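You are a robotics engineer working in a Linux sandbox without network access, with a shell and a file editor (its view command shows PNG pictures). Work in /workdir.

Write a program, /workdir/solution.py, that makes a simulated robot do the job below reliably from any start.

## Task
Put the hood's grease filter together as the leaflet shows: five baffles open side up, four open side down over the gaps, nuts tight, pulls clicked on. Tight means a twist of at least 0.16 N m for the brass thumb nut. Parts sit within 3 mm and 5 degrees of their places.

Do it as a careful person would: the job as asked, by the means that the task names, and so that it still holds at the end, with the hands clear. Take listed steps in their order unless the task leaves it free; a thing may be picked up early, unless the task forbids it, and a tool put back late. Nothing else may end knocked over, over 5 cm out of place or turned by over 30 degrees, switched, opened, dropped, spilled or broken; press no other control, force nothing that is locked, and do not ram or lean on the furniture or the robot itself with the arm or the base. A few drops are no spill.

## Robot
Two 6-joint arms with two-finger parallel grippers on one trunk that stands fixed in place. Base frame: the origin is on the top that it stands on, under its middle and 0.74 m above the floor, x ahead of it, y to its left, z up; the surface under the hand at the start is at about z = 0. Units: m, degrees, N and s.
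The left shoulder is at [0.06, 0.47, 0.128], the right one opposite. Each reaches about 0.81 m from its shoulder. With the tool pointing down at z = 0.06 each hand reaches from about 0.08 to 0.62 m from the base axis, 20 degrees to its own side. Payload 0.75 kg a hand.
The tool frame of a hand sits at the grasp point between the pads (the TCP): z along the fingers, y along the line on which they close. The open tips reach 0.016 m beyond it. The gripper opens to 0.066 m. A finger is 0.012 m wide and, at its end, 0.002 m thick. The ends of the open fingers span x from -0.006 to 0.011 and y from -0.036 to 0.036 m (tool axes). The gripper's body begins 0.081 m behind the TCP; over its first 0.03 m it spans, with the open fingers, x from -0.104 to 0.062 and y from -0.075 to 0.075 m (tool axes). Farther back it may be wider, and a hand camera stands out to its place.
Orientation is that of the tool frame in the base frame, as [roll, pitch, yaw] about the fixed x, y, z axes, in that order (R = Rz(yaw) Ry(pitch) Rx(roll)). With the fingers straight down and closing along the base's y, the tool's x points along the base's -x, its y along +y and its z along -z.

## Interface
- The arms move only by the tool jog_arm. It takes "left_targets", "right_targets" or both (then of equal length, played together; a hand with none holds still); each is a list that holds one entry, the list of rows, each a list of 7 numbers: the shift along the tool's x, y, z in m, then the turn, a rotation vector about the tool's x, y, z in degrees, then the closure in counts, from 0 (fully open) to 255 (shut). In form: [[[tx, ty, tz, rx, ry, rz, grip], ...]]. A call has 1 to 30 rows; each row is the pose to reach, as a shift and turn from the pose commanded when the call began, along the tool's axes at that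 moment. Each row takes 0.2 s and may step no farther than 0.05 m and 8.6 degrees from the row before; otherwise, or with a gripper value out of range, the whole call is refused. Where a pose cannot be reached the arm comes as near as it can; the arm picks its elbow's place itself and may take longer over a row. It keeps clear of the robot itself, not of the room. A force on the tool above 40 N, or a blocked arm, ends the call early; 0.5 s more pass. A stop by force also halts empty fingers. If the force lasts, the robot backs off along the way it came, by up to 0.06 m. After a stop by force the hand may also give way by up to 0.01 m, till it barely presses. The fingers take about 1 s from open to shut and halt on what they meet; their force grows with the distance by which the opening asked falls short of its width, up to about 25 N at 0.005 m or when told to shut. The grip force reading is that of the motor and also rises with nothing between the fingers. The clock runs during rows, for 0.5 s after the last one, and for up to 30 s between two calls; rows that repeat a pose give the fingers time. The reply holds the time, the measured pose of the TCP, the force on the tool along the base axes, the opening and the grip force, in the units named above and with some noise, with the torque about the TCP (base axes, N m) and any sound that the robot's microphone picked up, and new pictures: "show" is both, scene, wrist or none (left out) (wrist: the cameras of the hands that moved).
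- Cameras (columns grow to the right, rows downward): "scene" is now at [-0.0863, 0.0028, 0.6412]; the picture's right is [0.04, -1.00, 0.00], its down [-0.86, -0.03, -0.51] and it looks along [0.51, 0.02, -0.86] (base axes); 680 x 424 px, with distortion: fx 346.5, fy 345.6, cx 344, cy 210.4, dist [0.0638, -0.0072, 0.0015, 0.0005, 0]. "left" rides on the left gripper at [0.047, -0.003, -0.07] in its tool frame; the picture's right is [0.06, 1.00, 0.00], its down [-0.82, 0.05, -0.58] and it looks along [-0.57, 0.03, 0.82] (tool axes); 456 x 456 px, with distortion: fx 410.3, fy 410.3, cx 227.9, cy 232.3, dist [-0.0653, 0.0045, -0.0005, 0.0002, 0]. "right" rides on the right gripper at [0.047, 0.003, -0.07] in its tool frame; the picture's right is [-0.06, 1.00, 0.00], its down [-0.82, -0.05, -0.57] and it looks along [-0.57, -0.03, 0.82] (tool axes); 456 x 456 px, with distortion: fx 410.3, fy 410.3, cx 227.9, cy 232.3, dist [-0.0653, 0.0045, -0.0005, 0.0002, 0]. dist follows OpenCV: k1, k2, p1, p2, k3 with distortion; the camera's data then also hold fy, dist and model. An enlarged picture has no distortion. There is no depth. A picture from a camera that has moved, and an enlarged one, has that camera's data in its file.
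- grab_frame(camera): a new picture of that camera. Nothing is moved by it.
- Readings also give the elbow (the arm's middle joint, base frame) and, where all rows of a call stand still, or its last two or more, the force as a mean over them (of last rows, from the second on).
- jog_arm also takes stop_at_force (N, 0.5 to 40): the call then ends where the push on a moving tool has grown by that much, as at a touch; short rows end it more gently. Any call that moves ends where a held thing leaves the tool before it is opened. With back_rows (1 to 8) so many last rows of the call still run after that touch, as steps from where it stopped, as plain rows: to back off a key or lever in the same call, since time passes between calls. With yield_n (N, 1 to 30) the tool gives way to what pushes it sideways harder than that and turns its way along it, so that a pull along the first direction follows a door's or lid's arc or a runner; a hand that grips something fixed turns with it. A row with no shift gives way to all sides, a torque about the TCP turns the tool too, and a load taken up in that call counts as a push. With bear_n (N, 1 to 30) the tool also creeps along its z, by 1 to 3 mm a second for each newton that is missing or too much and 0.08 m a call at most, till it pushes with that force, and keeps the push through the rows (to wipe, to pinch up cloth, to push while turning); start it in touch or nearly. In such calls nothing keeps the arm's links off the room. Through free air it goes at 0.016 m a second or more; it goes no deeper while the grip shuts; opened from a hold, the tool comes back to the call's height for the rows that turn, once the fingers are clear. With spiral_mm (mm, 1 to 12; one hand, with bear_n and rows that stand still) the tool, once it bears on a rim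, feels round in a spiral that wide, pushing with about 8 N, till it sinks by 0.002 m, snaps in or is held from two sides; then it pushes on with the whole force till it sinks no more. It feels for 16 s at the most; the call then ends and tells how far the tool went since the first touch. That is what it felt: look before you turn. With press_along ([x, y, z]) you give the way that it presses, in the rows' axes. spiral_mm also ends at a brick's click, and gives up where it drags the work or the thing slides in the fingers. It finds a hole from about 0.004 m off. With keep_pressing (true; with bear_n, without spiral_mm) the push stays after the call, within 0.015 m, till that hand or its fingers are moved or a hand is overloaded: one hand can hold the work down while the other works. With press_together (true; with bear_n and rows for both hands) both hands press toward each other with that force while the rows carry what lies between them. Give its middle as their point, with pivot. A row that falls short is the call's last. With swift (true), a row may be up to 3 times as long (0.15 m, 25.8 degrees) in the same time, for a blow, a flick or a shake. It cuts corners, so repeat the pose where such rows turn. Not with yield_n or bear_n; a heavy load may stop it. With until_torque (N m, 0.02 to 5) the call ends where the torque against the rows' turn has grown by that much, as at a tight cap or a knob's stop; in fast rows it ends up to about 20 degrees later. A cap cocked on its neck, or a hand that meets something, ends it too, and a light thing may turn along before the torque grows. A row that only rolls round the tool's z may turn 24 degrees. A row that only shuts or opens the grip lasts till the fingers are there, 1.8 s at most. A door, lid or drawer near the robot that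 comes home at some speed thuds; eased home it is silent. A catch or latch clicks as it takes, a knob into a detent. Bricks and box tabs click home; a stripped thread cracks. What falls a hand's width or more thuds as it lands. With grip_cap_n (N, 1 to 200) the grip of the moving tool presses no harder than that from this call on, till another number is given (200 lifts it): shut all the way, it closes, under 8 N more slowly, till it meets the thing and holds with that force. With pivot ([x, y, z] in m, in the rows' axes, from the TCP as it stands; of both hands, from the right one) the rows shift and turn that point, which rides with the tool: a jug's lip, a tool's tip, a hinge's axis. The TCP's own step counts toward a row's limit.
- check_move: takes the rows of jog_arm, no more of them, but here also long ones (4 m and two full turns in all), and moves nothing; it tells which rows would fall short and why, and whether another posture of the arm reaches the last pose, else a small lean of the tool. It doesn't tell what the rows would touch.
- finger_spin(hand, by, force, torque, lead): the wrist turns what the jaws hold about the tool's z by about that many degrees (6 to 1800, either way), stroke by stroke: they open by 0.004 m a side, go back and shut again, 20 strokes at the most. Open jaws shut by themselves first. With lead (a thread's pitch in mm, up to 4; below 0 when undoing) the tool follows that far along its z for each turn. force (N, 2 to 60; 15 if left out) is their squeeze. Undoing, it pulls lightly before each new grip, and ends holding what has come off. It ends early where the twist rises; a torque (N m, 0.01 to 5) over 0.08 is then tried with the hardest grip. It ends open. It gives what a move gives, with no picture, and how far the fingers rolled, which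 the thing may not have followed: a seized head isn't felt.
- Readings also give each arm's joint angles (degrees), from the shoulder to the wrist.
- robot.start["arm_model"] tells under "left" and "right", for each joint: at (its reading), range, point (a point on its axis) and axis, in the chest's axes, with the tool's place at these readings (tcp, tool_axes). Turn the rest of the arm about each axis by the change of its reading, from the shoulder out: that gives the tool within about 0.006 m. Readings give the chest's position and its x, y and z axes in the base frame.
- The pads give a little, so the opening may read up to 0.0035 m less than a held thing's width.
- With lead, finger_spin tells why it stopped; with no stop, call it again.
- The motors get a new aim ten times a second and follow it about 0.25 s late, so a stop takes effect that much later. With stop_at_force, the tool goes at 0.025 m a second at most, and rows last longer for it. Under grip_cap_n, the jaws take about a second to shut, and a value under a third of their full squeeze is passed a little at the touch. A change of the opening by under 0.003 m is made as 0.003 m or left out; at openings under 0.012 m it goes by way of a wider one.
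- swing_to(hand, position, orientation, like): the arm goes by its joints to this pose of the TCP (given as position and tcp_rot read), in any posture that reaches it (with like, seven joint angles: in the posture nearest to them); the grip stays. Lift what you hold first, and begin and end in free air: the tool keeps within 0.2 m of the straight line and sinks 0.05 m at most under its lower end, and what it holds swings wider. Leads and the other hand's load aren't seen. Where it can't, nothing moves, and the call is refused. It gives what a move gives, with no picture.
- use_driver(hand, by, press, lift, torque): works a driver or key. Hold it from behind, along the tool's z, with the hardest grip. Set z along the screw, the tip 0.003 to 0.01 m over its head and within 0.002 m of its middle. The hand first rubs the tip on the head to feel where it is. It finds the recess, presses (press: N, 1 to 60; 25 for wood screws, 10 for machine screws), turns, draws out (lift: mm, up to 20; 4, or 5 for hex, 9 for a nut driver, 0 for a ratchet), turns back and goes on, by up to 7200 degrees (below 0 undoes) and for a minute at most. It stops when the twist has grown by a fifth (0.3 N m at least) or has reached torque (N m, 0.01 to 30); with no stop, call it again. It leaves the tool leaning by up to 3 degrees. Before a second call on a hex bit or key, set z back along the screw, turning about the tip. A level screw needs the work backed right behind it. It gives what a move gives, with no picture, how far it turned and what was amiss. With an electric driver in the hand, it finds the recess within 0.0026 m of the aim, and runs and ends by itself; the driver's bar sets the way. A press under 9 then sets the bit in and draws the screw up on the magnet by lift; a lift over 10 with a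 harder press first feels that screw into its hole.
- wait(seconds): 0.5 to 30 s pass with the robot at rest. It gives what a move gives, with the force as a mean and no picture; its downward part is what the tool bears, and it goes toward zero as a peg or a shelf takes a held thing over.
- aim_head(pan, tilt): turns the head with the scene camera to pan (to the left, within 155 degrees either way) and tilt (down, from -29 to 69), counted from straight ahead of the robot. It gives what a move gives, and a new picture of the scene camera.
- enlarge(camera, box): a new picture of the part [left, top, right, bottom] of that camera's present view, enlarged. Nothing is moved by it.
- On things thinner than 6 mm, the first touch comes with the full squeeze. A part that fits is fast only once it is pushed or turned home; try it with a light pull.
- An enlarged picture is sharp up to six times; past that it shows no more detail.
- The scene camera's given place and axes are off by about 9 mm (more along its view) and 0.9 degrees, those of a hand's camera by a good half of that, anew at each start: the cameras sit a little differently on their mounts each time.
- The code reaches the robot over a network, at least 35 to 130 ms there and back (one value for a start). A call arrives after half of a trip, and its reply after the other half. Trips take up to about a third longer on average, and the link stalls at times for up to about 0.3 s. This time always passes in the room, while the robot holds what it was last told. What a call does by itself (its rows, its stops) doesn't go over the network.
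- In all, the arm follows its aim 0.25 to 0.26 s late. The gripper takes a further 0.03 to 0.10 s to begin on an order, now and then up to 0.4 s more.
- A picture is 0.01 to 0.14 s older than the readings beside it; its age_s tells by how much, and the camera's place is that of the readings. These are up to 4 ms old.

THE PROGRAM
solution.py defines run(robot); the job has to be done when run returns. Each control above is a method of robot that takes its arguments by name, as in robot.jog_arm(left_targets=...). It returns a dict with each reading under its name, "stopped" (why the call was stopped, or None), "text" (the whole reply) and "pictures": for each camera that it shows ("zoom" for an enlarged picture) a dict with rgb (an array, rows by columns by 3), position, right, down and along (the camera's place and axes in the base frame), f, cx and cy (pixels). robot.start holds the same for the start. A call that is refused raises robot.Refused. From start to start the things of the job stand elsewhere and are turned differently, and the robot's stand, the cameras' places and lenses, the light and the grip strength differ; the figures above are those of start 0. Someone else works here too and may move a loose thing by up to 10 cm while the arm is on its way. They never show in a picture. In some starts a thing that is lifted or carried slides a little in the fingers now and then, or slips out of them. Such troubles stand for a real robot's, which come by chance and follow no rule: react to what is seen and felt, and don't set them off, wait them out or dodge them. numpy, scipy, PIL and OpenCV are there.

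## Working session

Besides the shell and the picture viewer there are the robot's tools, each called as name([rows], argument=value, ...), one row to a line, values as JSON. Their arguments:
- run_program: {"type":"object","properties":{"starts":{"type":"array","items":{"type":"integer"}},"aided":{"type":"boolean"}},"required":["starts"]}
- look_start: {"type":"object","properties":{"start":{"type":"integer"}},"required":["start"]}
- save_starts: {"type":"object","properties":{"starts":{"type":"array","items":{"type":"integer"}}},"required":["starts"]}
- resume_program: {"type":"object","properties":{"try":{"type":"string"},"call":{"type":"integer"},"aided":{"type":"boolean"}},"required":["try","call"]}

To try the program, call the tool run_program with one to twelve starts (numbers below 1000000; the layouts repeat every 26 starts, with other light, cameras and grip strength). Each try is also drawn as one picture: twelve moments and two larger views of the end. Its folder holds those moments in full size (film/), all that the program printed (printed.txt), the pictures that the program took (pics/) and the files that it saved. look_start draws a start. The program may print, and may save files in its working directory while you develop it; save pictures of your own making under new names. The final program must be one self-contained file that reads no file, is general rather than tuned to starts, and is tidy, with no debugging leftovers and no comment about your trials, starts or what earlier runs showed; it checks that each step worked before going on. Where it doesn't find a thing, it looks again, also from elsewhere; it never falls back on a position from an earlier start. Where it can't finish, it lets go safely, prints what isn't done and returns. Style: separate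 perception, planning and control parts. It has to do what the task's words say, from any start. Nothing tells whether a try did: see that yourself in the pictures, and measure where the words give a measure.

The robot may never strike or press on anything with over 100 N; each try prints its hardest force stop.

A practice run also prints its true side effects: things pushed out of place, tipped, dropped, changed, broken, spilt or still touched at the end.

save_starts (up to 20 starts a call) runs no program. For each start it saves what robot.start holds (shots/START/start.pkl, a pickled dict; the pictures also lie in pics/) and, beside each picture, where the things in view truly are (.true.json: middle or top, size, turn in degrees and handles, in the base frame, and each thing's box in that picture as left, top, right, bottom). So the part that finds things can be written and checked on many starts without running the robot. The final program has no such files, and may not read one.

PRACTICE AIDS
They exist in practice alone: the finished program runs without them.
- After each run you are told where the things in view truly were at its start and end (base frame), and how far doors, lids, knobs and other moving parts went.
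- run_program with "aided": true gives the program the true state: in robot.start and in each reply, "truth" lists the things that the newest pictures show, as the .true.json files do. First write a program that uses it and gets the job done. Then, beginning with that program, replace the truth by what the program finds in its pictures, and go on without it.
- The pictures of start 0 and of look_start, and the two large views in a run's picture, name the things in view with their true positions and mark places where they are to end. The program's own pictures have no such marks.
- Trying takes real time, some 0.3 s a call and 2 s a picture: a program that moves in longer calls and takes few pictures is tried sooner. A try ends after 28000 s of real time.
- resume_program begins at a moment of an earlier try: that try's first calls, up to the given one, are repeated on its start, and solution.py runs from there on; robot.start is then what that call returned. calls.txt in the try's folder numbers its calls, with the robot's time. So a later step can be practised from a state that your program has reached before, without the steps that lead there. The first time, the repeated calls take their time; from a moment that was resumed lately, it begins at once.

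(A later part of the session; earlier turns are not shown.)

```bash
cd /workdir; cat src/f_finder.py
```

```text
# ======================================================================================
# Perception: searching for things
# ======================================================================================

class Overhead:
    """A picture redrawn as a map of a level plane, with x along its columns and y along its rows."""

    CELL = 1.5 * MM
    XS, YS = np.arange(-0.08, 0.76, CELL), np.arange(-0.78, 0.78, CELL)

    def __init__(self, view, height):
        camera = view.camera.pose()
        self.eye = camera[:3, 3]
        points = np.dstack([*np.meshgrid(self.XS, self.YS), np.full((len(self.YS), len(self.XS)), height)])
        local = carry(inv(camera), points.reshape(-1, 3))
        pixels = view.project(local)
        seen = (view.contains(pixels) & (local[:, 2] > 0.05)).reshape(points.shape[:2])
        x, y, columns, rows = cv2.boundingRect(seen.astype(np.uint8))
        window = np.s_[y:y + max(rows, 1), x:x + max(columns, 1)]
        self.points, self.seen = points[window], seen[window].astype(np.uint8)
        grid = pixels.reshape(*seen.shape, 2)[window].astype(np.float32)
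        blur = max(0.3, 0.4 * self.CELL * view.focal[0] / (self.eye[2] - height))
        self.log = cv2.remap(cv2.GaussianBlur(view.log, (0, 0), blur), grid, None, cv2.INTER_LINEAR,
                             borderMode=cv2.BORDER_REPLICATE)

    def _inner(self, cells):
        square = np.ones((2 * cells + 1,) * 2, np.uint8)
        return cv2.erode(self.seen, square, borderType=cv2.BORDER_CONSTANT, borderValue=0)

    @staticmethod
    def _peaks(score, least):
        return zip(*np.nonzero((score > least) & (score == cv2.dilate(score, np.ones((13, 13))))))

    def spots(self, colour, least):
        """(score, point, yaw) of the nut-sized spots in which a mix of the colours stands out from all around."""
        value = self.log @ np.float32(colour)
        around = cv2.GaussianBlur(value, (0, 0), 1.5)
        ring = np.sort([np.roll(around, (round(15 * math.cos(a)), round(15 * math.sin(a))), (0, 1))
                        for a in np.arange(8) * math.pi / 4], axis=0)
        score = (cv2.GaussianBlur(value, (0, 0), 3.5) - ring[-2]) * self._inner(15)
        return [(score[cell], self.points[cell], 0.0) for cell in self._peaks(score, least)]

    def rectangles(self, outlines, least):
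        """(score, point, yaw) of the places where edges form rectangles of these sizes about one middle."""
        field = cv2.GaussianBlur(edge_field(self.log), (0, 0), 0.8) * self._inner(3)[..., None]
        half, run, sides = math.ceil(norm(outlines[0]) / 2 / self.CELL), np.linspace(-0.5, 0.5, 400), []
        for length, width in outlines:
            end_share = max(0.3, width / (length + width))
            sides += [(np.c_[run * length, np.full(400, s * width / 2)], end_share - 1) for s in (1, -1)]
            sides += [(np.c_[np.full(400, s * length / 2), run * width], end_share) for s in (1, -1)]
        best, yaws = np.zeros((2, *self.seen.shape), np.float32)
        for yaw in np.arange(-90, 90, 2) * DEG:
            kernel = np.zeros((2 * half + 1,) * 2, np.float32)
            for points, weight in sides:
                columns, rows = (points @ rot(Z * yaw)[:2, :2].T / self.CELL + half).round().astype(int).T
                np.add.at(kernel, (rows, columns), weight / 800 / len(outlines))
            along = field @ np.float32([math.cos(2 * yaw), math.sin(2 * yaw)])
            score = cv2.filter2D(along, -1, kernel, borderType=cv2.BORDER_CONSTANT)
            yaws[score > best] = yaw
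            best = np.maximum(best, score)
        return [(best[cell], self.points[cell], float(yaws[cell])) for cell in self._peaks(best, least)]

    def candidates(self, kind):
        if kind is NUTS:
            return self.spots((0, 1, -1), 0.18)
        if kind is PULLS:
            return self.spots((0, -2, 1), 0.35)
        period = math.pi / 2 if kind is FRAMES else math.pi
        return [(score, point, wrap(yaw, period)) for score, point, yaw in self.rectangles(kind.outlines, 0.35)]


class Finder:
    """Finds missing things: it lists likely places in pictures and tries each way of lying on a closer one."""

    TILES = [box((x - 0.2, x + 0.2), (y - 0.28, y + 0.28), (0,)) for y in (0.5, 0.17, -0.17, -0.5) for x in (0.2, 0.5)]
    CLEAR = 0.74

    def __init__(self, eyes):
        self.eyes, self.bench = eyes, eyes.bench
        self.refuted, self.lost, self.orderly = [], [], True

    def search(self, kinds, areas, least):
        """Searches these areas of the table with the head's camera."""
        if any(map(self.bench.missing, kinds)):
            maps = [Overhead(self.eyes.from_head(area, 0.0), 20 * MM) for area in areas]
            for kind in kinds:
                self._verify(kind, maps, least)

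    def search_view(self, kinds, view, least):
        """Searches a picture of a hand's camera."""
        for kind in kinds:
            self._verify(kind, [Overhead(view, 20 * MM)], least, view)

    def find_leaflet(self):
        """The leaflet stands behind the frame. If it doesn't show, that place is kept clear of all the same."""
        leaflet, (x, y, _) = self.bench.leaflet, self.bench.frame.pose()[:3, 3]
        leaflet.put(None, shift(x + 0.16, y), spread((12, 15, 0.5), (0.05, 1.5, 2)))
        self.eyes.see(self.eyes.from_head(carry(leaflet.pose(), LEAFLET.corners), 0.03), leaflet, 0.5)
        leaflet.found = True

    def lose(self, thing):
        """Notes that a thing has to be found anew. From now on, parts may lie on top of each other."""
        self.lost.append(thing)
        thing.found, thing.pinned, thing.sureness, self.orderly = False, False, 0.0, False
        thing.set_loose(thing.pose(), spread(0, 0))

    def refute(self, thing):
        """Notes that a thing isn't where it was believed to lie, which makes that place a less likely one."""
        self.refuted.append((thing.kind, thing.pose()[:3, 3]))
        self.lose(thing)

    def around(self, thing, reach):
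        """The loose parts that come within reach of a thing's middle."""
        return [other for other in self.bench.found() if other.kind.mass and not other.parent
                and other.shape.distance(carry(inv(other.pose()), [thing.pose()[:3, 3]]))[0] < reach]

    def still_there(self, view, thing):
        """False, with the thing noted as lost, if it should show clearly in a picture and doesn't."""
        if self.eyes.see(view, thing, 0.42, spread((2, 2, 1), (1, 1, 1.5))):
            return True
        if self.eyes.fit(view, thing).extent < 25 or self._hidden(view.camera.pose()[:3, 3], thing.pose()[:3, 3]):
            return True
        self.refute(thing)
        return False

    def in_seat(self, thing, seat):
        """Whether a part that has left the fingers near a seat lies in it after all."""
        before, place = thing.pose(), self.bench.frame.pose() @ seat.above(0)
        if norm((before - place)[:2, 3]) > 0.1:
            return False
        thing.set_loose(place, spread(0, 0))
        seen = self.confirm(self.eyes.from_head(carry(place, thing.shape.corners), 0.03), thing, 0.7)
        if seen and seat.admits(*thing.misfit(place)) and thing.pose()[2, 2] * place[2, 2] > 0.98:
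            thing.put(self.bench.frame, seat.above(0), spread(0.5, 0.3))
            thing.found = True
            return True
        thing.set_loose(before, spread(2, 2))
        return False

    def confirm(self, view, thing, least):
        """Whether a closer picture shows a loose part as believed, and not the other way up."""
        place, relief = thing.pose(), self.bench.relief([thing])
        places = [place] + [place @ INVERTED] * (len(thing.kind.rests) > 1)
        fit, _ = self._best(view, thing, places, relief, 4)
        if fit.support >= least:
            self.eyes.learn(thing, fit)
        return fit.support >= least

    def _verify(self, kind, maps, least, close_view=None):
        """Tries the likeliest places of these maps; for long parts, then also those on top of known things."""
        if not self.bench.missing(kind):
            return
        candidates = [(*candidate, overhead.eye) for overhead in maps for candidate in overhead.candidates(kind)]
        candidates.sort(key=lambda candidate: self._doubt(kind, candidate[1]) - candidate[0])
        tried, relief = [], self.bench.relief()
        for on_others in (False, True)[:1 + bool(kind.is_long and not self.orderly and not close_view)]:
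            budget = len(tried) + 6 + 2 * len(self.bench.missing(kind))
            for _, point, yaw, eye in candidates:
                if len(tried) == budget or not self.bench.missing(kind):
                    break
                place = self._lying(kind, UPRIGHT, yaw, eye, point, relief)
                if (any(norm(offset(inv(other) @ place) * [1, 1, 1, 0.1, 0.1, 0.1]) < 10 * MM for other in tried)
                        or self._hidden(eye, point) or self._known(kind, place, eye, point) != on_others):
                    continue
                tried.append(place)
                view = close_view or self.eyes.from_head(carry(place, kind.shape.corners), 0.025)
                if self._discover(view, kind, (yaw, eye, point), relief, least):
                    relief = self.bench.relief()

    def _discover(self, view, kind, sighting, relief, least):
        """Takes a missing thing as found if a picture shows it clearly, lying in some way where it was sighted.

        A long part that nearly fits is tried once more where that fit has put it, since it may rest otherwise there.
        """
        thing = self.bench.missing(kind)[0]
        thing.kind, results = kind, []
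        for _ in range(1 + kind.is_long):
            places = [self._lying(kind, rest, *sighting, relief) for rest in kind.rests]
            results.append(self._best(view, thing, places, relief, 8 if kind in (FRAMES, MATS) else 5))
            fit, place = results[-1][0], view.camera.pose() @ results[-1][0].fitted
            if not least - 0.15 < self._clarity(kind, fit) < self.CLEAR:
                break
            top = carry(place, kind.shape.corners)[:, 2].max()
            sighting = heading(place), sighting[1], np.r_[place[:2, 3], top]
        fit, lead = max(results, key=lambda result: result[0].merit)
        overlap = self._overlap(kind, view.camera.pose() @ fit.fitted)
        if self._clarity(kind, fit) - min(0.25, 2 * overlap) < least:
            return False
        if kind.is_long and self._borrowed(view, thing, fit) > 0.4 * fit.merit:
            return False
        self.eyes.learn(thing, fit)
        thing.found, thing.sureness = True, lead * (kind is BAFFLES)
        return True

    @staticmethod
    def _clarity(kind, fit):
        """How clearly a fit shows a thing. Any straight edge passes for a long part's side, so its ends count more."""
        return (fit.support + fit.pinned) / 2 - 0.04 if kind.is_long else fit.support + 0.2 * (kind is MATS)

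    def _borrowed(self, view, thing, fit):
        """The merit of the known things' edges that show where a thing, as it was fitted, would hide them."""
        back, merit = inv(fit.fitted), 0.0
        points = carry(view.camera.pose() @ fit.fitted, thing.shape.skin(8 * MM))
        for other in self.bench.found():
            if not other.parent and other.shape.distance(carry(inv(other.pose()), points)).min() < 0.02:
                known = self.eyes.fit(view, other)
                if known.support:
                    edges = carry(back @ known.fitted, known.shape.points[known.chosen])
                    merit += (known.weight * (known.found - Fit.BY_CHANCE)) @ thing.shape.hides(back[:3, 3], edges, MM)
        return merit

    def _doubt(self, kind, point):
        return 0.15 * sum(other is kind and norm((point - place)[:2]) < 25 * MM for other, place in self.refuted)

    def _hidden(self, eye, point):
        solids = self.bench.fixtures[1:] + [(LEAFLET, self.bench.leaflet.pose())] * self.bench.leaflet.found
        solids += [solid for hand in self.bench.hands.values() for solid in hand.solids(hand.joints)]
        outside = [(shape, inv(place)) for shape, place in solids if shape.distance(carry(inv(place), [eye]))[0] > 0.01]
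        return any(shape.hides(carry(back, [eye])[0], carry(back, [point]))[0] for shape, back in outside)

    def _known(self, kind, place, eye, point):
        """Whether a candidate is something that was found before."""
        if kind.is_round:
            ray = unit(point - eye)
            return any(norm(np.cross(other.pose()[:3, 3] - eye, ray)) < 13 * MM
                       for other in self.bench.found() if other.kind.is_round)
        return self._overlap(kind, place, 20 * MM) > (0.2 if kind.is_long else 0.4)

    def _overlap(self, kind, place, reach=0.0):
        """The largest share of a thing at this pose that lies within another, or at most `reach` above it."""
        points, shares = carry(place, kind.shape.skin(8 * MM) * [0.97, 0.9, 0.7]), [0.0]
        for other in self.bench.found():
            local = carry(inv(other.pose()), points)
            if other.kind is FRAMES:
                shares.append((FRAME.distance(local) < reach / 4).mean())
            elif other.kind is not MATS or kind is MATS:
                low, high = other.shape.corners.min(axis=0), other.shape.corners.max(axis=0)
                shares.append(((local > low - reach * Z) & (local < high + reach * Z)).all(axis=1).mean())
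        return max(shares)

    @staticmethod
    def _ground(kind, place, relief):
        """The height and the slope at which a thing at this pose would balance, and whether other things bear it."""
        if not kind.mass:
            return 0.0, 0.0, False
        along = np.linspace(-1, 1, 40) * (5 * MM if kind.is_round else kind.ends[1, 0])
        heights = relief.under(place[:3, 3] + np.outer(along, rot(Z * heading(place))[:, 0]))
        halves = heights.reshape(2, -1).max(axis=1)
        uneven = bool(np.ptp(halves) > 2 * MM or halves.min() > 12 * MM)
        if kind.is_round:
            return float(halves.min()), 0.0, uneven
        slopes = (heights[20:] - heights[:20, None]) / (along[20:] - along[:20, None])
        levels = heights[:20, None] - slopes * along[:20, None]
        return float(levels.max()), float(slopes.flat[levels.argmax()]), uneven

    def _lying(self, kind, rest, yaw, eye, point, relief):
        """The pose of a thing whose top shows on the ray to a point and that lies in this way on what is under it."""
        corners = carry(rest, kind.shape.corners)[:, 2]
        showing = 9 * MM if kind.is_round else 28 * MM if kind is FRAMES else np.ptp(corners)
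        for level in np.arange(45, -1, -1) * MM:
            x, y, _ = eye + (point - eye) * (eye[2] - level - showing) / (eye[2] - point[2])
            ground, slope, _ = self._ground(kind, flat(x, y, 0, yaw), relief)
            if level <= max(ground + 0.5 * MM, 15 * MM * (kind is BARS)):
                break
        pitch = -math.atan(slope) if level <= ground + MM else 0.0
        return flat(x, y, level - corners.min(), yaw) @ turn(Y, pitch) @ rest

    def _suppose(self, thing, place, relief, scatter_mm):
        """Sets a thing at a pose, with as much doubt about its height and tilt as what it lies on leaves."""
        kind = thing.kind
        level, _, uneven = self._ground(kind, place, relief)
        tilted = abs(place[2, 2]) < math.cos(8 * DEG)
        if kind.is_round:
            height, turns = (3, (10, 10, 18)) if tilted else (3, (7, 7, 0.1)) if uneven else (0.5, (1, 1, 0.1))
        elif tilted or kind is EDGEWISE:
            height, turns = 6, (7, 3.5, 2)
        elif uneven or (kind.mass and abs(carry(place, kind.shape.corners)[:, 2].min() - level) > 1.5 * MM):
            height, turns = 4, (3, 2.5, 2)
        else:
            height, turns = 0.4 if kind.mass else 0.05, (0.05, 0.05, 2)
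        lengthwise = scatter_mm * (1.8 if kind.is_long else 1)
        thing.set_loose(place, spread((lengthwise, scatter_mm, 5 if kind is BARS else height), turns))

    def _best(self, view, thing, places, relief, scatter_mm):
        """Sets a thing at the best of some poses, of which the first is the likeliest; gives the fit and its lead."""
        fits, thing.pinned = [], False
        for place in places:
            self._suppose(thing, place, relief, scatter_mm)
            fits.append(self.eyes.pin(view, thing, self.eyes.fit(view, thing)))
            clearest = max(self._clarity(thing.kind, fit) for fit in fits)
            if len(fits) == 2 and thing.kind.is_long and clearest > self.CLEAR:
                break
        head_start = np.clip(0.6 * thing.sureness, 1.8, 12)
        merits = np.array([fit.merit - head_start * min(k, 3) for k, fit in enumerate(fits)])
        best = int(merits.argmax())
        self._suppose(thing, places[best], relief, scatter_mm)
        return fits[best], merits[best] - np.delete(merits, best).max(initial=0)
```

```bash
cd /workdir; cat src/g_planner.py
```

```text
# ======================================================================================
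# Planning
# ======================================================================================

OTHER = dict(zip(SIDES, SIDES[::-1]))
HOPELESS = 1000.0
WIDE_PLAY, NARROW_PLAY = 14 * MM, 8 * MM


class Setback(Exception):
    """A step didn't work out. The job goes on from what is seen afterwards."""


class Shortfall(Setback):
    """The robot didn't let an arm go all the way."""


Manner = collections.namedtuple("Manner", "slant lift play cost")
Pick = collections.namedtuple("Pick", "seat thing side tool place play")

PLACING = [Manner(0, 0, NARROW_PLAY, 0)]
PICKING = [Manner(slant * DEG, 0, WIDE_PLAY, (slant / 10) ** 2) for slant in (0, -7, 7, -14, 14)]
CRAMPED = [Manner(wide.slant, lift * MM, NARROW_PLAY, wide.cost + 5 + lift) for wide in PICKING for lift in (0, 3)]


class Holds:
    """For one arm and a part at one pose, the cheapest way to hold it with each of some grips.

    `cost` is per grip. `tool` is the tool's pose for it, `place` the one of the part's equivalent poses that goes
    with it, and `play` tells how much wider than the part the fingers open. A part that is picked up may be taken
    at a slant, since it turns as the fingers shut, and where room is short with less play or higher up.
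    """

    def __init__(self, hand, kind, place, grips, relief, manners=PLACING, most_tilt=40 * DEG):
        places = place @ kind.symmetries
        changes = np.array([about(PINCH, turn(X, manner.slant)) @ shift(z=-manner.lift) for manner in manners])
        _, _, plays, extras = np.array(manners).T
        tools = places[:, None] @ grips[:, None, None] @ changes
        tilt = np.arccos(np.clip(-tools[..., 2, 2], -1, 1))
        cost = np.where(tilt <= most_tilt, (tilt / (24 * DEG)) ** 2 + extras, HOPELESS)
        cost[cost < HOPELESS] += self._strain(hand, tools[cost < HOPELESS])
        for play in set(plays):
            chosen = (cost < HOPELESS) & (plays == play)
            cost[chosen] += hindrance(relief, tools[chosen], kind.width + play)
        rows = np.arange(len(grips))
        spin, manner = np.unravel_index(cost.reshape(len(grips), -1).argmin(axis=1), cost.shape[1:])
        self.tool, self.place, self.play = tools[rows, spin, manner], places[spin], plays[manner]
        self.cost = cost[rows, spin, manner] + (kind.mass * 9.81 * grips[:, 0, 3] / 0.04) ** 2

    @staticmethod
    def _strain(hand, tools):
        """The cost of joints near their ends at these poses, above them and on the way in."""
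        leeway = np.minimum(hand.leeway(tools), hand.leeway(shift(z=0.03) @ tools))
        leeway[:, 2] += 3 * DEG * (leeway[:, 2] > 0)
        leeway = np.minimum(leeway.min(axis=1), np.delete(hand.leeway(tools @ shift(z=-0.06)), 2, axis=1).min(axis=1))
        joints = hand.joints_for(tools)
        stretch = 0.5 * ((40 * DEG - joints[:, 2]) / (24 * DEG)).clip(0) ** 2
        cost = 0.6 * (1 - leeway / (6 * DEG)).clip(0) + 0.03 * np.abs(joints[:, 5]) + stretch
        for k in np.flatnonzero((joints[:, 2] > 122 * DEG) & (leeway > 0)):
            cost[k] += crowding(hand.linkage, joints[k])
        return np.where(leeway > 0, cost, HOPELESS)


def crowding(linkage, joints):
    """The cost of a folded arm with the hand near its own base, which the robot doesn't let it come close to."""
    points = carry(linkage.tool(joints), HAND_CORNERS) - linkage.shoulder
    room = (np.hypot(points[:, 0], points[:, 1]) + (points[:, 2] - 0.05).clip(0)).min()
    return 0.3 * max(0.0, 120 - room / MM) + 0.5 * max(0.0, joints[2] / DEG - 143)


def hindrance(relief, tools, opening):
    """The cost of coming close to other things with the hand at each of these poses."""
    probes = hand_probes(round(opening / MM))
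    points = carry(tools, probes) - np.outer(probes[:, 2] < -45 * MM, Z * 8 * MM)
    tight, roomy = relief.headroom(points), relief.headroom(points, roomy=True)
    return np.where(tight > -2.5 * MM, 0.5 * (0.5 - tight / MM).clip(0) + 1.0 * (roomy < -2.5 * MM), HOPELESS)


def can_share(kind, grips, others):
    """Whether two hands can hold a part together, for each grip, each other grip and each of the part's symmetries.

    They come from opposite sides, with the fingers apart or crossed.
    """
    first, second = grips[:, None, None], (kind.symmetries @ others[:, None])[None]
    facing, along = ((first[..., :3, k] * second[..., :3, k]).sum(axis=-1) for k in (2, 1))
    apart = np.linalg.norm(carry(first, [PINCH]) - carry(second, [PINCH]), axis=-1)[..., 0]
    return (facing < -0.45) & ((apart > 28 * MM) | (np.abs(along) < 0.15))


class Ways:
    """The costs of getting a part of one kind to a seat: directly, from hand to hand, or set down in between."""

    HANDOVER, RELAY = 4.0, 3.0

    def __init__(self, bench, kind, grips):
        self.bench, self.kind, self.grips, self.relief = bench, kind, grips, bench.relief()
        self.sharing = np.where(can_share(kind, grips, grips).any(axis=2), self.HANDOVER, HOPELESS)
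        if kind.is_round:
            self.sharing += 2 + 3 * (1 + np.outer(grips[:, 2, 2], grips[:, 2, 2]))
        self.spots = [(self.holds(place, self.relief), self.holds(place, self.relief, manners=PICKING))
                      for place in self._free_places()]

    def holds(self, place, relief, **options):
        return {side: Holds(hand, self.kind, place, self.grips, relief, **options)
                for side, hand in self.bench.hands.items()}

    def _free_places(self):
        """Poses on level, empty spots: some between the arms, and some before each of them."""
        kind, chosen = self.kind, []
        half = np.abs(kind.shape.corners[:, :2]).max(axis=0) + np.array([12, 26 if kind is EDGEWISE else 12]) * MM
        footprint = box(np.linspace(-1, 1, math.ceil(half[0] / (4 * MM))), np.linspace(-1, 1, 7), (0,)) * [*half, 0]
        yaws = [0] if kind.is_round else [0, math.pi / 2]
        places = np.array([flat(x, y, 0, yaw) for x in np.arange(0.11, 0.46, 0.012)
                           for y in np.arange(-0.42, 0.42, 0.012) for yaw in yaws])
        heights = self.relief.under(carry(places, footprint))
        places[:, 2, 3] = heights.max(axis=1)
        free = (np.ptp(heights, axis=1) < MM) & (places[:, 2, 3] < 11 * MM)
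        free &= (np.abs(carry(inv(self.bench.frame.pose()), places[:, :3, 3])[:, :2]) > 0.14).any(axis=1)
        places = places[free]
        for anchor in [(0.22, 0.0)] * (6 if kind.is_round else 2) + [(0.3, 0.27), (0.3, -0.27)]:
            if len(places):
                chosen.append(places[np.linalg.norm(places[:, :2, 3] - anchor, axis=1).argmin()])
                places = places[np.linalg.norm(places[:, :2, 3] - chosen[-1][:2, 3], axis=1) > 0.03]
        return [kind.resting(lay, *place[:3, 3], heading(place)) for place in chosen for lay in kind.lays]

    def _unseen(self, hand):
        """The cost of grips with which the hand's camera sees neither end of the part."""
        ends = carry(np.linalg.inv(self.grips @ hand.camera.nominal), self.kind.ends)
        return 2.0 * ~(np.abs(ends[..., 1]) < 0.5 * ends[..., 2]).any(axis=1)

    def cheapest(self, seat):
        """For each side and grip, what it costs to go on to a seat, or for a baffle on its side to be put down."""
        if self.kind is EDGEWISE:
            return [np.min([puts[side].cost for puts, _ in self.spots], axis=0, initial=HOPELESS) for side in SIDES]
        options, _ = self.to(seat)
        return [options[side].min(axis=0) for side in SIDES]

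    def to(self, seat):
        """For each side and grip, what it costs to go on directly, by the other hand, and by way of each spot."""
        at_seat = self.holds(self.bench.frame.pose() @ seat.above(0), self.relief, most_tilt=32 * DEG)
        direct = {side: 1.5 * at_seat[side].cost + self._unseen(hand) for side, hand in self.bench.hands.items()}
        best = direct
        for _ in range(3):
            onward = [self.RELAY + min((picks[side].cost + best[side]).min() for side in SIDES)
                      for _, picks in self.spots]
            options = {side: np.array([direct[side], (self.sharing + best[OTHER[side]]).min(axis=1),
                                       *(puts[side].cost + rest for (puts, _), rest in zip(self.spots, onward))])
                       for side in SIDES}
            best = {side: options[side].min(axis=0) for side in SIDES}
        return options, at_seat


class Planner:
    """Chooses which part goes where, by which hand and way."""

    EASY_REACH = 0.56

    def __init__(self, bench):
        self.bench, self.hands = bench, bench.hands
        self.random = np.random.default_rng(0)
        self.meeting_poses = np.array([pose(self.random.uniform((0.18, -0.1, 0.16), (0.36, 0.1, 0.28)), rotation)
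                                       for rotation in Rotation.random(8000, random_state=0).as_matrix()])

    def _whim(self, thing, count):
        """Random costs that grow with a thing's setbacks, so that what failed isn't simply repeated."""
        return self.random.random(count) * thing.setbacks

    def _on_frame(self, thing):
        points = carry(inv(self.bench.frame.pose()) @ thing.pose(), thing.shape.corners)
        return bool((np.abs(points[:, :2]) < 0.125).all(axis=1).any())

    def next_pick(self, kind, seats, later_seats):
        """The seat to fill next, the part of this kind for it and how to pick that up; or None if there is no way.

        The parts are shared out over the seats of later steps too. One that lies loose on the frame goes first.
        """
        things, wanted = self.bench.loose(kind), seats + [seat for seat in later_seats if seat.kind is kind]
        if not things:
            return None
        ways = Ways(self.bench, kind, kind.grips)
        onward = np.array([ways.cheapest(seat) for seat in wanted])
        picks = [ways.holds(thing.pose(), self.bench.relief([thing]), manners=PICKING + CRAMPED) for thing in things]
        taking = np.array([[holds[side].cost + self._whim(thing, len(kind.grips)) + thing.setbacks for side in SIDES]
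                           for thing, holds in zip(things, picks)])
        total = (taking[:, None] + onward[None]).reshape(len(things), len(wanted), -1)
        cheapest = total.min(axis=2).clip(max=HOPELESS)
        rank = cheapest + 100
        rank[linear_sum_assignment(cheapest + 100 * (np.arange(len(wanted)) >= len(seats)))] -= 100
        rank[list(map(self._on_frame, things))] -= 200
        i, j = np.unravel_index(rank[:, :len(seats)].argmin(), (len(things), len(seats)))
        if cheapest[i, j] >= HOPELESS:
            return None
        side, grip = divmod(int(total[i, j].argmin()), len(kind.grips))
        holds = picks[i][SIDES[side]]
        return Pick(wanted[j], things[i], SIDES[side], holds.tool[grip], holds.place[grip], holds.play[grip])

    def next_move(self, side, thing, seat):
        """What to do with a held part: ("seat", its pose there), ("pass", meeting) or ("set down", its pose)."""
        kind, grip = thing.kind, inv(thing.local())
        ways = Ways(self.bench, kind, np.array([*kind.grips, grip]))
        options, at_seat = ways.to(seat)
        costs = options[side][:, -1]
        costs[2:] = np.minimum(costs[2:], [HOPELESS / 2 + puts[side].cost[-1] for puts, _ in ways.spots])
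        for choice in np.argsort(costs):
            if costs[choice] >= HOPELESS:
                break
            if choice == 0:
                return "seat", at_seat[side].place[-1]
            if choice > 1:
                return "set down", ways.spots[choice - 2][0][side].place[-1]
            taking = (ways.sharing[-1] + options[OTHER[side]].min(axis=0))[:-1]
            grips = [kind.grips[k] for k in np.argsort(taking)[:12] if taking[k] < HOPELESS]
            meeting = self._meeting(side, thing, grips)
            if meeting:
                return "pass", meeting
        raise Setback(f"there is no way on with the {kind.name} in the {side} hand")

    def spot(self, side, thing):
        """The pose at which a held part is most easily set down."""
        ways = Ways(self.bench, thing.kind, inv(thing.local())[None])
        holds = min((puts[side] for puts, _ in ways.spots), key=lambda holds: holds.cost[0], default=None)
        if holds is None or holds.cost[0] >= HOPELESS:
            raise Setback(f"there is no place to set the {thing.kind.name} down")
        return holds.place[0]

    def _meeting(self, side, thing, grips):
        """For passing a part on: the giver's tool pose, a symmetry of the part and the taker's grip; or None."""
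        kind, held, relief = thing.kind, inv(thing.local()), self.bench.relief()
        giver, taker = self.hands[side], self.hands[OTHER[side]]
        probes = hand_probes(round((kind.width + WIDE_PLAY) / MM))
        for grip in grips:
            found = []
            for spin in kind.symmetries[can_share(kind, held[None], grip[None])[0, 0]]:
                between_hands = inv(held) @ spin @ grip
                points = carry(between_hands, probes)
                finger_room = fingers(round(kind.width / MM)).distance(points).min()
                if finger_room < 2.5 * MM or GRIPPER.distance(points).min() < 12.5 * MM:
                    continue
                giving, taking = self.meeting_poses, self.meeting_poses @ between_hands
                leeway = np.min([hand.leeway(tools @ shift(z=-back)).min(axis=1) for back in (0, 0.08)
                                 for hand, tools in ((giver, giving), (taker, taking))], axis=0)
                effort = sum(np.abs(hand.joints_for(tools)[:, [3, 5]]).sum(axis=1)
                             for hand, tools in ((giver, giving), (taker, taking)))
                cost = 3 * (1 - leeway / (20 * DEG)).clip(0) + 0.25 * effort + 8 * giving[:, 2, 3]
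                for k in np.argsort(np.where(leeway > 4 * DEG, cost, np.inf))[:min(40, (leeway > 4 * DEG).sum())]:
                    points = np.vstack([carry(giving[k], probes), carry(taking[k], probes),
                                        carry(giving[k] @ thing.local(), kind.shape.corners)])
                    if relief.headroom(points, roomy=True) > 0.04:
                        found.append((cost[k], giving[k], spin, grip))
                        break
            if found:
                return min(found, key=lambda option: option[0])[1:]
        return None

    def _longest_reach(self, frame_pose):
        """How far from a shoulder the farthest stud is, for the arms that can turn to it."""
        above_studs = box((-121, 121), (-100, 100), (60,)) * MM
        tools = frame_pose @ np.array([pose(stud, rot(Y * math.pi)) for stud in above_studs])
        return np.min([np.linalg.norm((tools[:, :3, 3] - hand.linkage.shoulder)[:, :2], axis=1)
                       + (hand.leeway(tools)[:, 0] < 2.5 * DEG) for hand in self.hands.values()], axis=0).max()

    def frame_pull(self):
        """How to draw the frame closer, so that all studs are in easy reach: side, grip and shift; or None."""
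        start, relief = self.bench.frame.pose(), self.bench.relief([self.bench.frame])
        footprint = box(np.linspace(-0.136, 0.136, 70), np.linspace(-0.144, 0.144, 70), (0,))
        at_start = {side: Holds(hand, FRAMES, start, FRAMES.grips, relief).cost for side, hand in self.hands.items()}
        best, plan = max(self._longest_reach(start), self.EASY_REACH), None
        for (k, grip), way in itertools.product(enumerate(FRAMES.grips), np.arange(40, 9, -5) * MM):
            direction = unit(start[:3, :3] @ carry(grip, [PINCH])[0] * [1, 1, 0])
            end = pose(direction * way) @ start
            if relief.under(carry(pose(direction * 12 * MM) @ end, footprint)).max() > 0:
                continue
            for side, hand in self.hands.items():
                effort = at_start[side][k] + Holds(hand, FRAMES, end, grip[None], relief).cost[0]
                cost = max(self._longest_reach(end), self.EASY_REACH) + 0.1 * way + MM * effort
                if cost < best:
                    best, plan = cost, (side, grip, direction * way)
        return plan

    def upright_hand(self, point, opening, without):
        """The side that comes down on a point most nearly upright, and the range of roll that is free there."""
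        relief, options = self.bench.relief(without), []
        for side, hand in self.hands.items():
            joints = hand.joints_for(hand.upright(point))
            rolls = np.arange(-168, 169, 6) * DEG
            tools = np.array([hand.links(np.r_[joints[:5], roll])[2] for roll in rolls])
            free = (hindrance(relief, tools, opening) < HOPELESS) & (hand.linkage.leeway(joints)[:5].min() > 0)
            if free.any():
                index = np.flatnonzero(free)
                run = rolls[max(np.split(index, np.flatnonzero(np.diff(index) > 1) + 1), key=len)]
                merit = -tools[0, 2, 2] + 1e-4 * len(run) + 0.01 * min(joints[2], 1.0)
                options.append((merit, side, (run[0], run[-1])))
        if not options:
            raise Setback("neither hand can come down on the place")
        return max(options)[1:]

    def viewpoint(self, side, point, distance, yaws, lean):
        """A tool pose at which the hand's camera looks at a point, or at the nearest place that it can."""
        hand = self.hands[side]
        tools = np.array([turn(Z, yaw) @ turn(Y, math.pi + lean) for yaw in yaws])
        cameras = tools @ hand.camera.nominal
        ideal = point - distance * cameras[:, :3, 2] - cameras[:, :3, 3]
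        home = np.array([0.27, 0.6 * hand.linkage.shoulder[1], ideal[0, 2]])
        tools = np.array([pose(at + share * (home - at), tool)
                          for share in np.linspace(0, 1, 30) for at, tool in zip(ideal, tools)])
        clear = self.bench.relief().headroom(carry(tools, hand_probes(66)), roomy=True) > 0.04
        return tools[np.argmax(clear & (hand.leeway(tools).min(axis=1) > 3 * DEG))]

    def path(self, side, start, goal):
        """Joint angles that lead from start to goal clear of the things, the leaflet and the other arm."""
        hand, other = self.hands[side], self.hands[OTHER[side]]
        relief, probes = self.bench.relief(), hand_probes(round(hand.opening / MM))[::2]
        solids = other.solids(other.joints)
        if held := self.bench.held(side):
            probes = np.vstack([probes, carry(held.local(), held.shape.skin(15 * MM))])
        if held := self.bench.held(other.side):
            solids.append((held.shape, held.pose()))

        def room(joints):
            points = carry(hand.links(joints)[2], probes)
            from_solids = (shape.distance(carry(inv(at), points)).min() for shape, at in solids)
            return min(relief.headroom(points, roomy=True), *from_solids)

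        def stretch(a, b):
            count = 2 + int(np.abs((b - a) * [1, 1, 1, 0.5, 0.5, 0.35]).max() / (1.5 * DEG))
            return list(np.linspace(a, b, count)[1:])

        needed = min(25 * MM, room(start) - 2 * MM, room(goal) - 2 * MM)
        for attempt in range(400):
            scatter = min(attempt, 100) * 0.008 * np.array([0.6, 0.5, 0.7, 1, 1, 2])
            via = (start + goal) / 2 + self.random.normal(size=6) * scatter
            via = via.clip(hand.linkage.lowest, hand.linkage.highest) if attempt else via
            path = stretch(start, via) + stretch(via, goal)
            if all(room(path[k]) >= needed for k in self.random.permutation(len(path))):
                return path
        raise Setback(f"there is no free way for the {side} arm")
```

```bash
cd /workdir; cat src/h_arm.py src/j_job.py
```

```text
# ======================================================================================
# Control: one arm
# ======================================================================================

class Link:
    """Passes calls to the robot and their readings to the hands, and counts the snaps that are heard."""

    def __init__(self, robot, hands):
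        self.robot, self.hands, self.reply = robot, hands, robot.start
        self.snaps = 0

    def call(self, name, **arguments):
        try:
            reply = getattr(self.robot, name)(**arguments)
        except self.robot.Refused as refusal:
            raise Setback(f"{name} was refused: {refusal}") from refusal
        self.snaps += any(line.startswith("heard") and ("snap" in line or "click" in line)
                          for line in reply["text"].splitlines())
        if "left_position" in reply:
            self.reply = reply
            for hand in self.hands.values():
                hand.read(reply)
        return reply


class Arm:
    """Moves one arm. Its joints are soft and rub, so each command allows for the sag and friction expected.

    `goal` holds the joint angles at which it is meant to be, and `aim` the pose last commanded for them.
    """

    ROW_SHIFT, ROW_TURN, ROW_ROLL = 0.042, 7.4 * DEG, 23 * DEG
    OUT_OF_REACH = "out of reach"

    def __init__(self, link, hand):
        self.link, self.hand, self.side = link, hand, hand.side
        self.closure, self.load = 0, 0.0
        self.bias = np.zeros(6)
        self.lose_track()

    def softness(self, joints):
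        """How far each joint rests beyond its command, and by how much friction can hold it to either side."""
        torques = self.hand.linkage.weight_torques(joints, self.load)
        sag = np.radians([0, 0.133, 0.16, 0.6, 0.6, 0] * torques) + self.bias
        return sag, np.radians([0.13, 0.15 + 0.07 * abs(torques[1]), 0.4, 0.17, 0.25, 0.15])

    def lose_track(self):
        """Guesses the commanded pose from the readings, after a call that went its own way."""
        self.goal = self.hand.joints
        self.aim = self.hand.linkage.tool(self.goal - self.softness(self.goal)[0])
        self.tracked = False

    def regain_track(self):
        """Sets the commanded pose outright. The tool has to be in free air."""
        angles = Rotation.from_matrix(self.aim[:3, :3]).as_euler("xyz", degrees=True)
        reply = self.link.call("swing_to", hand=self.side, position=self.aim[:3, 3].tolist(),
                               orientation=angles.tolist(), like=self.link.reply[self.side + "_joint angles"])
        if reply["stopped"]:
            self.lose_track()
            raise Setback(f"the {self.side} arm stopped: {reply['stopped']}")
        self.tracked = True

    def _jog(self, steps, **options):
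        rows = [[*map(float, step[:3]), *(float(angle) / DEG for angle in step[3:]), self.closure] for step in steps]
        reply = self.link.call("jog_arm", **{self.side + "_targets": [rows]}, **options)
        return reply["stopped"] or (self.OUT_OF_REACH if self.OUT_OF_REACH in reply["text"] else None)

    def _play(self, commands):
        """Sends joint commands as rows."""
        rows = waypoints([self.aim, *map(self.hand.linkage.tool, commands)], 48 * MM, 8.3 * DEG)
        for first in range(0, len(rows), 21):
            poses = rows[first:first + 21]
            stopped = self._jog([offset(inv(self.aim) @ p) for p in poses])
            if stopped:
                self.lose_track()
                trouble = Shortfall if stopped == self.OUT_OF_REACH else Setback
                raise trouble(f"the {self.side} arm stopped: {stopped}")
            self.aim = poses[-1]

    def follow(self, path, pace=1.0):
        """Runs along a list of joint angles, with a gentle start and stop."""
        path = np.vstack([self.goal, *path])
        steps = [gap(a, b) for a, b in itertools.pairwise(map(self.hand.linkage.tool, path))]
        rows = np.cumsum([0] + [1e-6 + max(norm(s[:3]) / self.ROW_SHIFT, norm(s[3:]) / self.ROW_TURN) for s in steps])
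        count = math.ceil(rows[-1] / pace) + 2
        speeds = np.minimum(np.minimum(np.arange(count) + 1, count - np.arange(count)), 3)
        marks = np.cumsum(np.r_[0, speeds]) / speeds.sum() * rows[-1]
        points = np.column_stack([np.interp(marks, rows, angles) for angles in path.T])
        commands = []
        for before, joints in itertools.pairwise(points):
            sag, friction = self.softness(joints)
            commands.append(joints - sag + friction * np.tanh((joints - before) / (0.03 * DEG)))
        self.goal = path[-1]
        self._play(commands)

    def intended(self):
        """The true pose at which the tool is meant to be."""
        return self.hand.links(self.goal)[2]

    def slide(self, *targets, pace=0.5):
        """Moves the tool along straight lines through true poses."""
        poses = waypoints([self.intended(), *targets], 10 * MM, 3 * DEG)
        self.follow([self.hand.joints_for(self.hand.leaned(tool)) for tool in poses], pace)

    def learn_sag(self):
        """Takes in by how much the joints missed their goal. The tool has to be in free air."""
        self.bias += 0.6 * np.clip(self.hand.joints - self.goal, -0.8 * DEG, 0.8 * DEG)
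        self.goal = self.hand.joints

    def settle(self, target):
        """Slides to a pose in free air, and corrects until the readings agree with it."""
        for _ in range(4):
            self.slide(target, pace=0.25)
            miss = gap(target, self.hand.pose())
            self.learn_sag()
            if abs(miss[2]) < 2 * MM and norm(miss[:2]) < 2.5 * MM:
                break

    def roll(self, angle, pace=1.0, **options):
        """Rolls the tool about its own axis. Returns whether it was stopped on the way."""
        count, before = min(math.ceil(abs(angle) / self.ROW_ROLL / pace), 30), self.hand.joints
        stopped = self._jog([np.r_[0, 0, 0, 0, 0, share] for share in np.linspace(0, angle, count + 1)[1:]], **options)
        if stopped:
            self.aim, self.tracked = self.hand.linkage.tool(np.r_[before[:5], self.hand.joints[5]]), False
            self.goal = np.r_[self.goal[:5], self.hand.joints[5]]
        else:
            self.aim = self.aim @ turn(Z, angle)
            self.goal = self.goal + [0, 0, 0, 0, 0, angle]
        return bool(stopped)

    def twist(self):
        """The torque that resists a forward roll, in N m, with the wrist's own friction."""
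        return -float(self.hand.reading[:3, 2] @ self.link.reply[self.side + "_ft_torque"])

    def push(self):
        """The force with which the tool bears down, in N, with the joints' friction."""
        return self.link.reply[self.side + "_force"][2]

    def ask_opening(self, width):
        """Sets the opening that the next rows ask for."""
        self.closure = int(np.clip(round(255 * (1 - width / FULL_OPENING)), 0, 255))

    def open_to(self, width):
        self.ask_opening(width)
        if self._jog([np.zeros(6)]):
            self.lose_track()
# ======================================================================================
# The job
# ======================================================================================

class Job:
    """Works through the leaflet's steps, one move at a time, and plans anew after each."""

    MOST_SETBACKS, MOST_MOVES = 10, 24
    PARTS = (BARS, MATS, BAFFLES, EDGEWISE, NUTS, PULLS)
    # The opening at which the fingers are looked at too (mm), the point of the frame, the distance, yaw and lean.
    CALIBRATION_VIEWS = ((66, (0, 0.05), 0.34, 0, 10), (50, (0.02, 0.02), 0.26, -40, 5),
                         (None, (0.06, 0.08), 0.22, 35, -5), (None, (-0.06, 0.06), 0.22, -80, 15),
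                         (None, (0.03, 0.1), 0.2, 0, -10))

    def __init__(self, robot):
        self.bench = Bench(robot.start)
        link = Link(robot, self.bench.hands)
        self.eyes = Eyes(link, self.bench)
        self.finder, self.planner = Finder(self.eyes), Planner(self.bench)
        self.skills = Skills(link, self.bench, self.eyes, self.finder, self.planner)
        self.fastening = Fastening(self.skills)
        self.steps = leaflet_steps()
        self.prepared, self.drawn = 0, False
        self.thing = self.seat = self.troubled = None
        self.searched_for, self.setbacks_in_hand = set(), 0

    def open_seats(self):
        """The seats that are not done, step by step."""
        steps = [[seat for seat in step if not seat.done] for step in self.steps]
        return [step for step in steps if step]

    def work(self):
        """Goes on until all is done, or until one seat has taken too many tries."""
        preparations = [self.find_frame, *(functools.partial(self.calibrate, side) for side in SIDES), self.survey,
                        self.draw_frame]
        setbacks = moves = 0
        while self.open_seats() and setbacks <= self.MOST_SETBACKS and moves <= self.MOST_MOVES:
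            left = sum(map(len, self.open_seats())) - self.prepared
            try:
                if self.prepared < len(preparations):
                    preparations[self.prepared]()
                    self.prepared += 1
                else:
                    self.advance()
            except Setback as setback:
                print(f"Trying again: {setback}.")
                setbacks += 1
                self.recover()
            moves += 1
            if sum(map(len, self.open_seats())) - self.prepared < left:
                setbacks = moves = 0

    def finish(self):
        """Puts down what is still held, takes the hands away and tells what isn't done."""
        for side in SIDES:
            for _ in range(3):
                try:
                    if thing := self.bench.held(side):
                        self.skills.set_down(side, thing, self.planner.spot(side, thing))
                    self.skills.park(side)
                    break
                except Setback:
                    self.recover()
        undone = [seat.name for step in self.open_seats() for seat in step]
        print("Not done: " + ", ".join(undone) + "." if undone else "The grease filter is put together.")

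    # --- getting ready

    def find_frame(self):
        self.skills.park(*SIDES)
        middle = [box((0.15, 0.55), (-0.33, 0.33), (0,))]
        for areas, least in (middle, 0.75), (Finder.TILES, 0.7), (middle, 0.62):
            self.finder.search([FRAMES], areas, least)
        if not self.bench.frame.found:
            raise Setback("the frame doesn't show")
        if not self.bench.leaflet.found:
            self.finder.find_leaflet()

    def calibrate(self, side):
        """Looks at the frame from several postures, which shows how the arm and its camera truly stand."""
        arm = self.skills.arms[side]
        outward, seen = arm.hand.linkage.outward, 0
        for opening, (x, y), distance, yaw, lean in self.CALIBRATION_VIEWS:
            point = carry(self.bench.frame.pose(), [(x, y * outward, 0.02)])[0]
            arm.ask_opening(opening * MM if opening else FULL_OPENING)
            self.skills.go_to(side, self.planner.viewpoint(side, point, distance, [yaw * outward * DEG], lean * DEG))
            view = self.eyes.from_hand(side)
            if opening:
                self.eyes.see_fingers(view, side)
            seen += self.eyes.see_from_afar(view, self.bench.frame, 0.63)
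        if seen < 4:
            arm.hand.forget()
            raise Setback(f"the {side} hand's camera doesn't show the frame")

    def survey(self):
        self.skills.park(*SIDES)
        self.finder.search(self.PARTS, Finder.TILES, 0.7)
        self.bench.fixtures += [(BAR_RESTS, bar.pose()) for bar in self.bench.loose(BARS)]

    def draw_frame(self):
        plan = self.planner.frame_pull()
        if plan and not self.drawn:
            self.drawn = True
            self.skills.draw_frame(*plan)

    # --- the work

    def advance(self):
        """Makes the next move: fastens a part that lies on its seat, goes on with a held one, or picks one up."""
        seats, *later = self.open_seats()
        laid = next((seat for seat in seats if seat.thing), None)
        side = next((side for side in SIDES if self.bench.held(side)), None)
        if not self.bench.frame.found:
            self.find_frame()
        elif laid:
            self.thing = laid.thing
            (self.fastening.screw if laid.kind is NUTS else self.fastening.press)(laid)
        elif side:
            self.carry_on(side, self.bench.held(side), self.seat)
        elif self.troubled or self.finder.lost:
            self.take_stock(seats)
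        else:
            self.fetch(seats, sum(later, []))

    def fetch(self, seats, later_seats):
        kind = seats[0].kind
        self.look_for(kind)
        pick = self.planner.next_pick(EDGEWISE, seats, []) or self.planner.next_pick(kind, seats, later_seats)
        if not pick:
            for thing in self.bench.loose(kind) + self.bench.loose(EDGEWISE):
                self.finder.refute(thing)
            raise Setback(f"no {kind.name} is to be seen that can be taken and brought to its seat")
        self.seat, self.thing, self.setbacks_in_hand = pick.seat, pick.thing, 0
        self.skills.pick(pick.side, pick.thing, pick.tool, pick.place, pick.play)

    def carry_on(self, side, thing, seat):
        """Takes a held part one move nearer to its seat.

        One that keeps giving trouble, or that lay on its side, is laid down and found anew.
        """
        if self.setbacks_in_hand >= 2 or thing.kind is EDGEWISE:
            self.setbacks_in_hand = 0
            self.skills.set_down(side, thing, self.planner.spot(side, thing))
            self.finder.lose(thing)
            return
        move, plan = self.planner.next_move(side, thing, seat)
        if move == "pass":
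            self.skills.pass_on(side, thing, *plan)
        elif move == "set down":
            self.skills.set_down(side, thing, plan)
        else:
            self.skills.lay_in(side, thing, seat, plan)

    def take_stock(self, seats):
        """After a setback, checks the parts near it and searches for those that have gone from their places."""
        self.skills.park(*SIDES)
        self.skills.check_frame()
        troubled, self.troubled = self.troubled, None
        if troubled and not troubled.parent:
            if self.seat in seats and self.finder.in_seat(troubled, self.seat):
                self.seat.take(troubled)
            for thing in self.finder.around(troubled, 0.11):
                self.finder.still_there(self.skills.overview(thing), thing)
        lost, self.finder.lost = [thing for thing in self.finder.lost if not thing.found], []
        kinds = self.alike(*(thing.kind for thing in lost))
        areas = [thing.pose()[:3, 3] * [1, 1, 0] + box((-0.22, 0.22), (-0.24, 0.24), (0,)) for thing in lost]
        self.finder.search(kinds, areas, 0.68)

    def alike(self, *kinds):
        """The kinds as which parts of these kinds may be found."""
        return [other for other in self.PARTS if any(other.name == kind.name for kind in kinds)]

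    def look_for(self, kind):
        """Searches for the missing parts of a kind: all over with the head's camera, then with the hands' cameras."""
        missing = self.bench.missing(kind)
        if not missing or (self.bench.loose(kind) and self.searched_for.issuperset(missing)):
            return
        self.skills.park(*SIDES)
        self.finder.search(self.alike(kind), Finder.TILES, 0.68)
        for x, y in ((0.13, 0.63), (0.4, 0.6), (0.6, 0.35), (0.35, 0.33), (0.1, 0.2), (0.32, 0.05)):
            for side in SIDES[::-1]:
                if self.bench.missing(kind):
                    point = np.array([x, y * self.bench.hands[side].linkage.outward, 0])
                    yaws = np.arange(8) * 45 * DEG
                    self.skills.go_to(side, self.planner.viewpoint(side, point, 0.34, yaws, 15 * DEG))
                    self.finder.search_view(self.alike(kind), self.eyes.from_hand(side), 0.62)
        if self.bench.missing(kind):
            self.skills.park(*SIDES)
            self.finder.orderly = False
            self.finder.search(self.alike(kind), Finder.TILES, 0.55)
        self.searched_for = set(self.bench.missing(kind))

    def recover(self):
        """Brings both hands into free air after a setback, and notes a part that has left the fingers."""
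        if self.thing:
            self.thing.setbacks += 1
            self.troubled = self.thing
            self.setbacks_in_hand += 1
        for side in sorted(SIDES, key=lambda side: self.bench.held(side) is not None):
            try:
                self.skills.get_clear(side)
            except Setback as setback:
                print(f"While getting clear, {setback}.")


def run(robot):
    job = Job(robot)
    job.work()
    job.finish()
```

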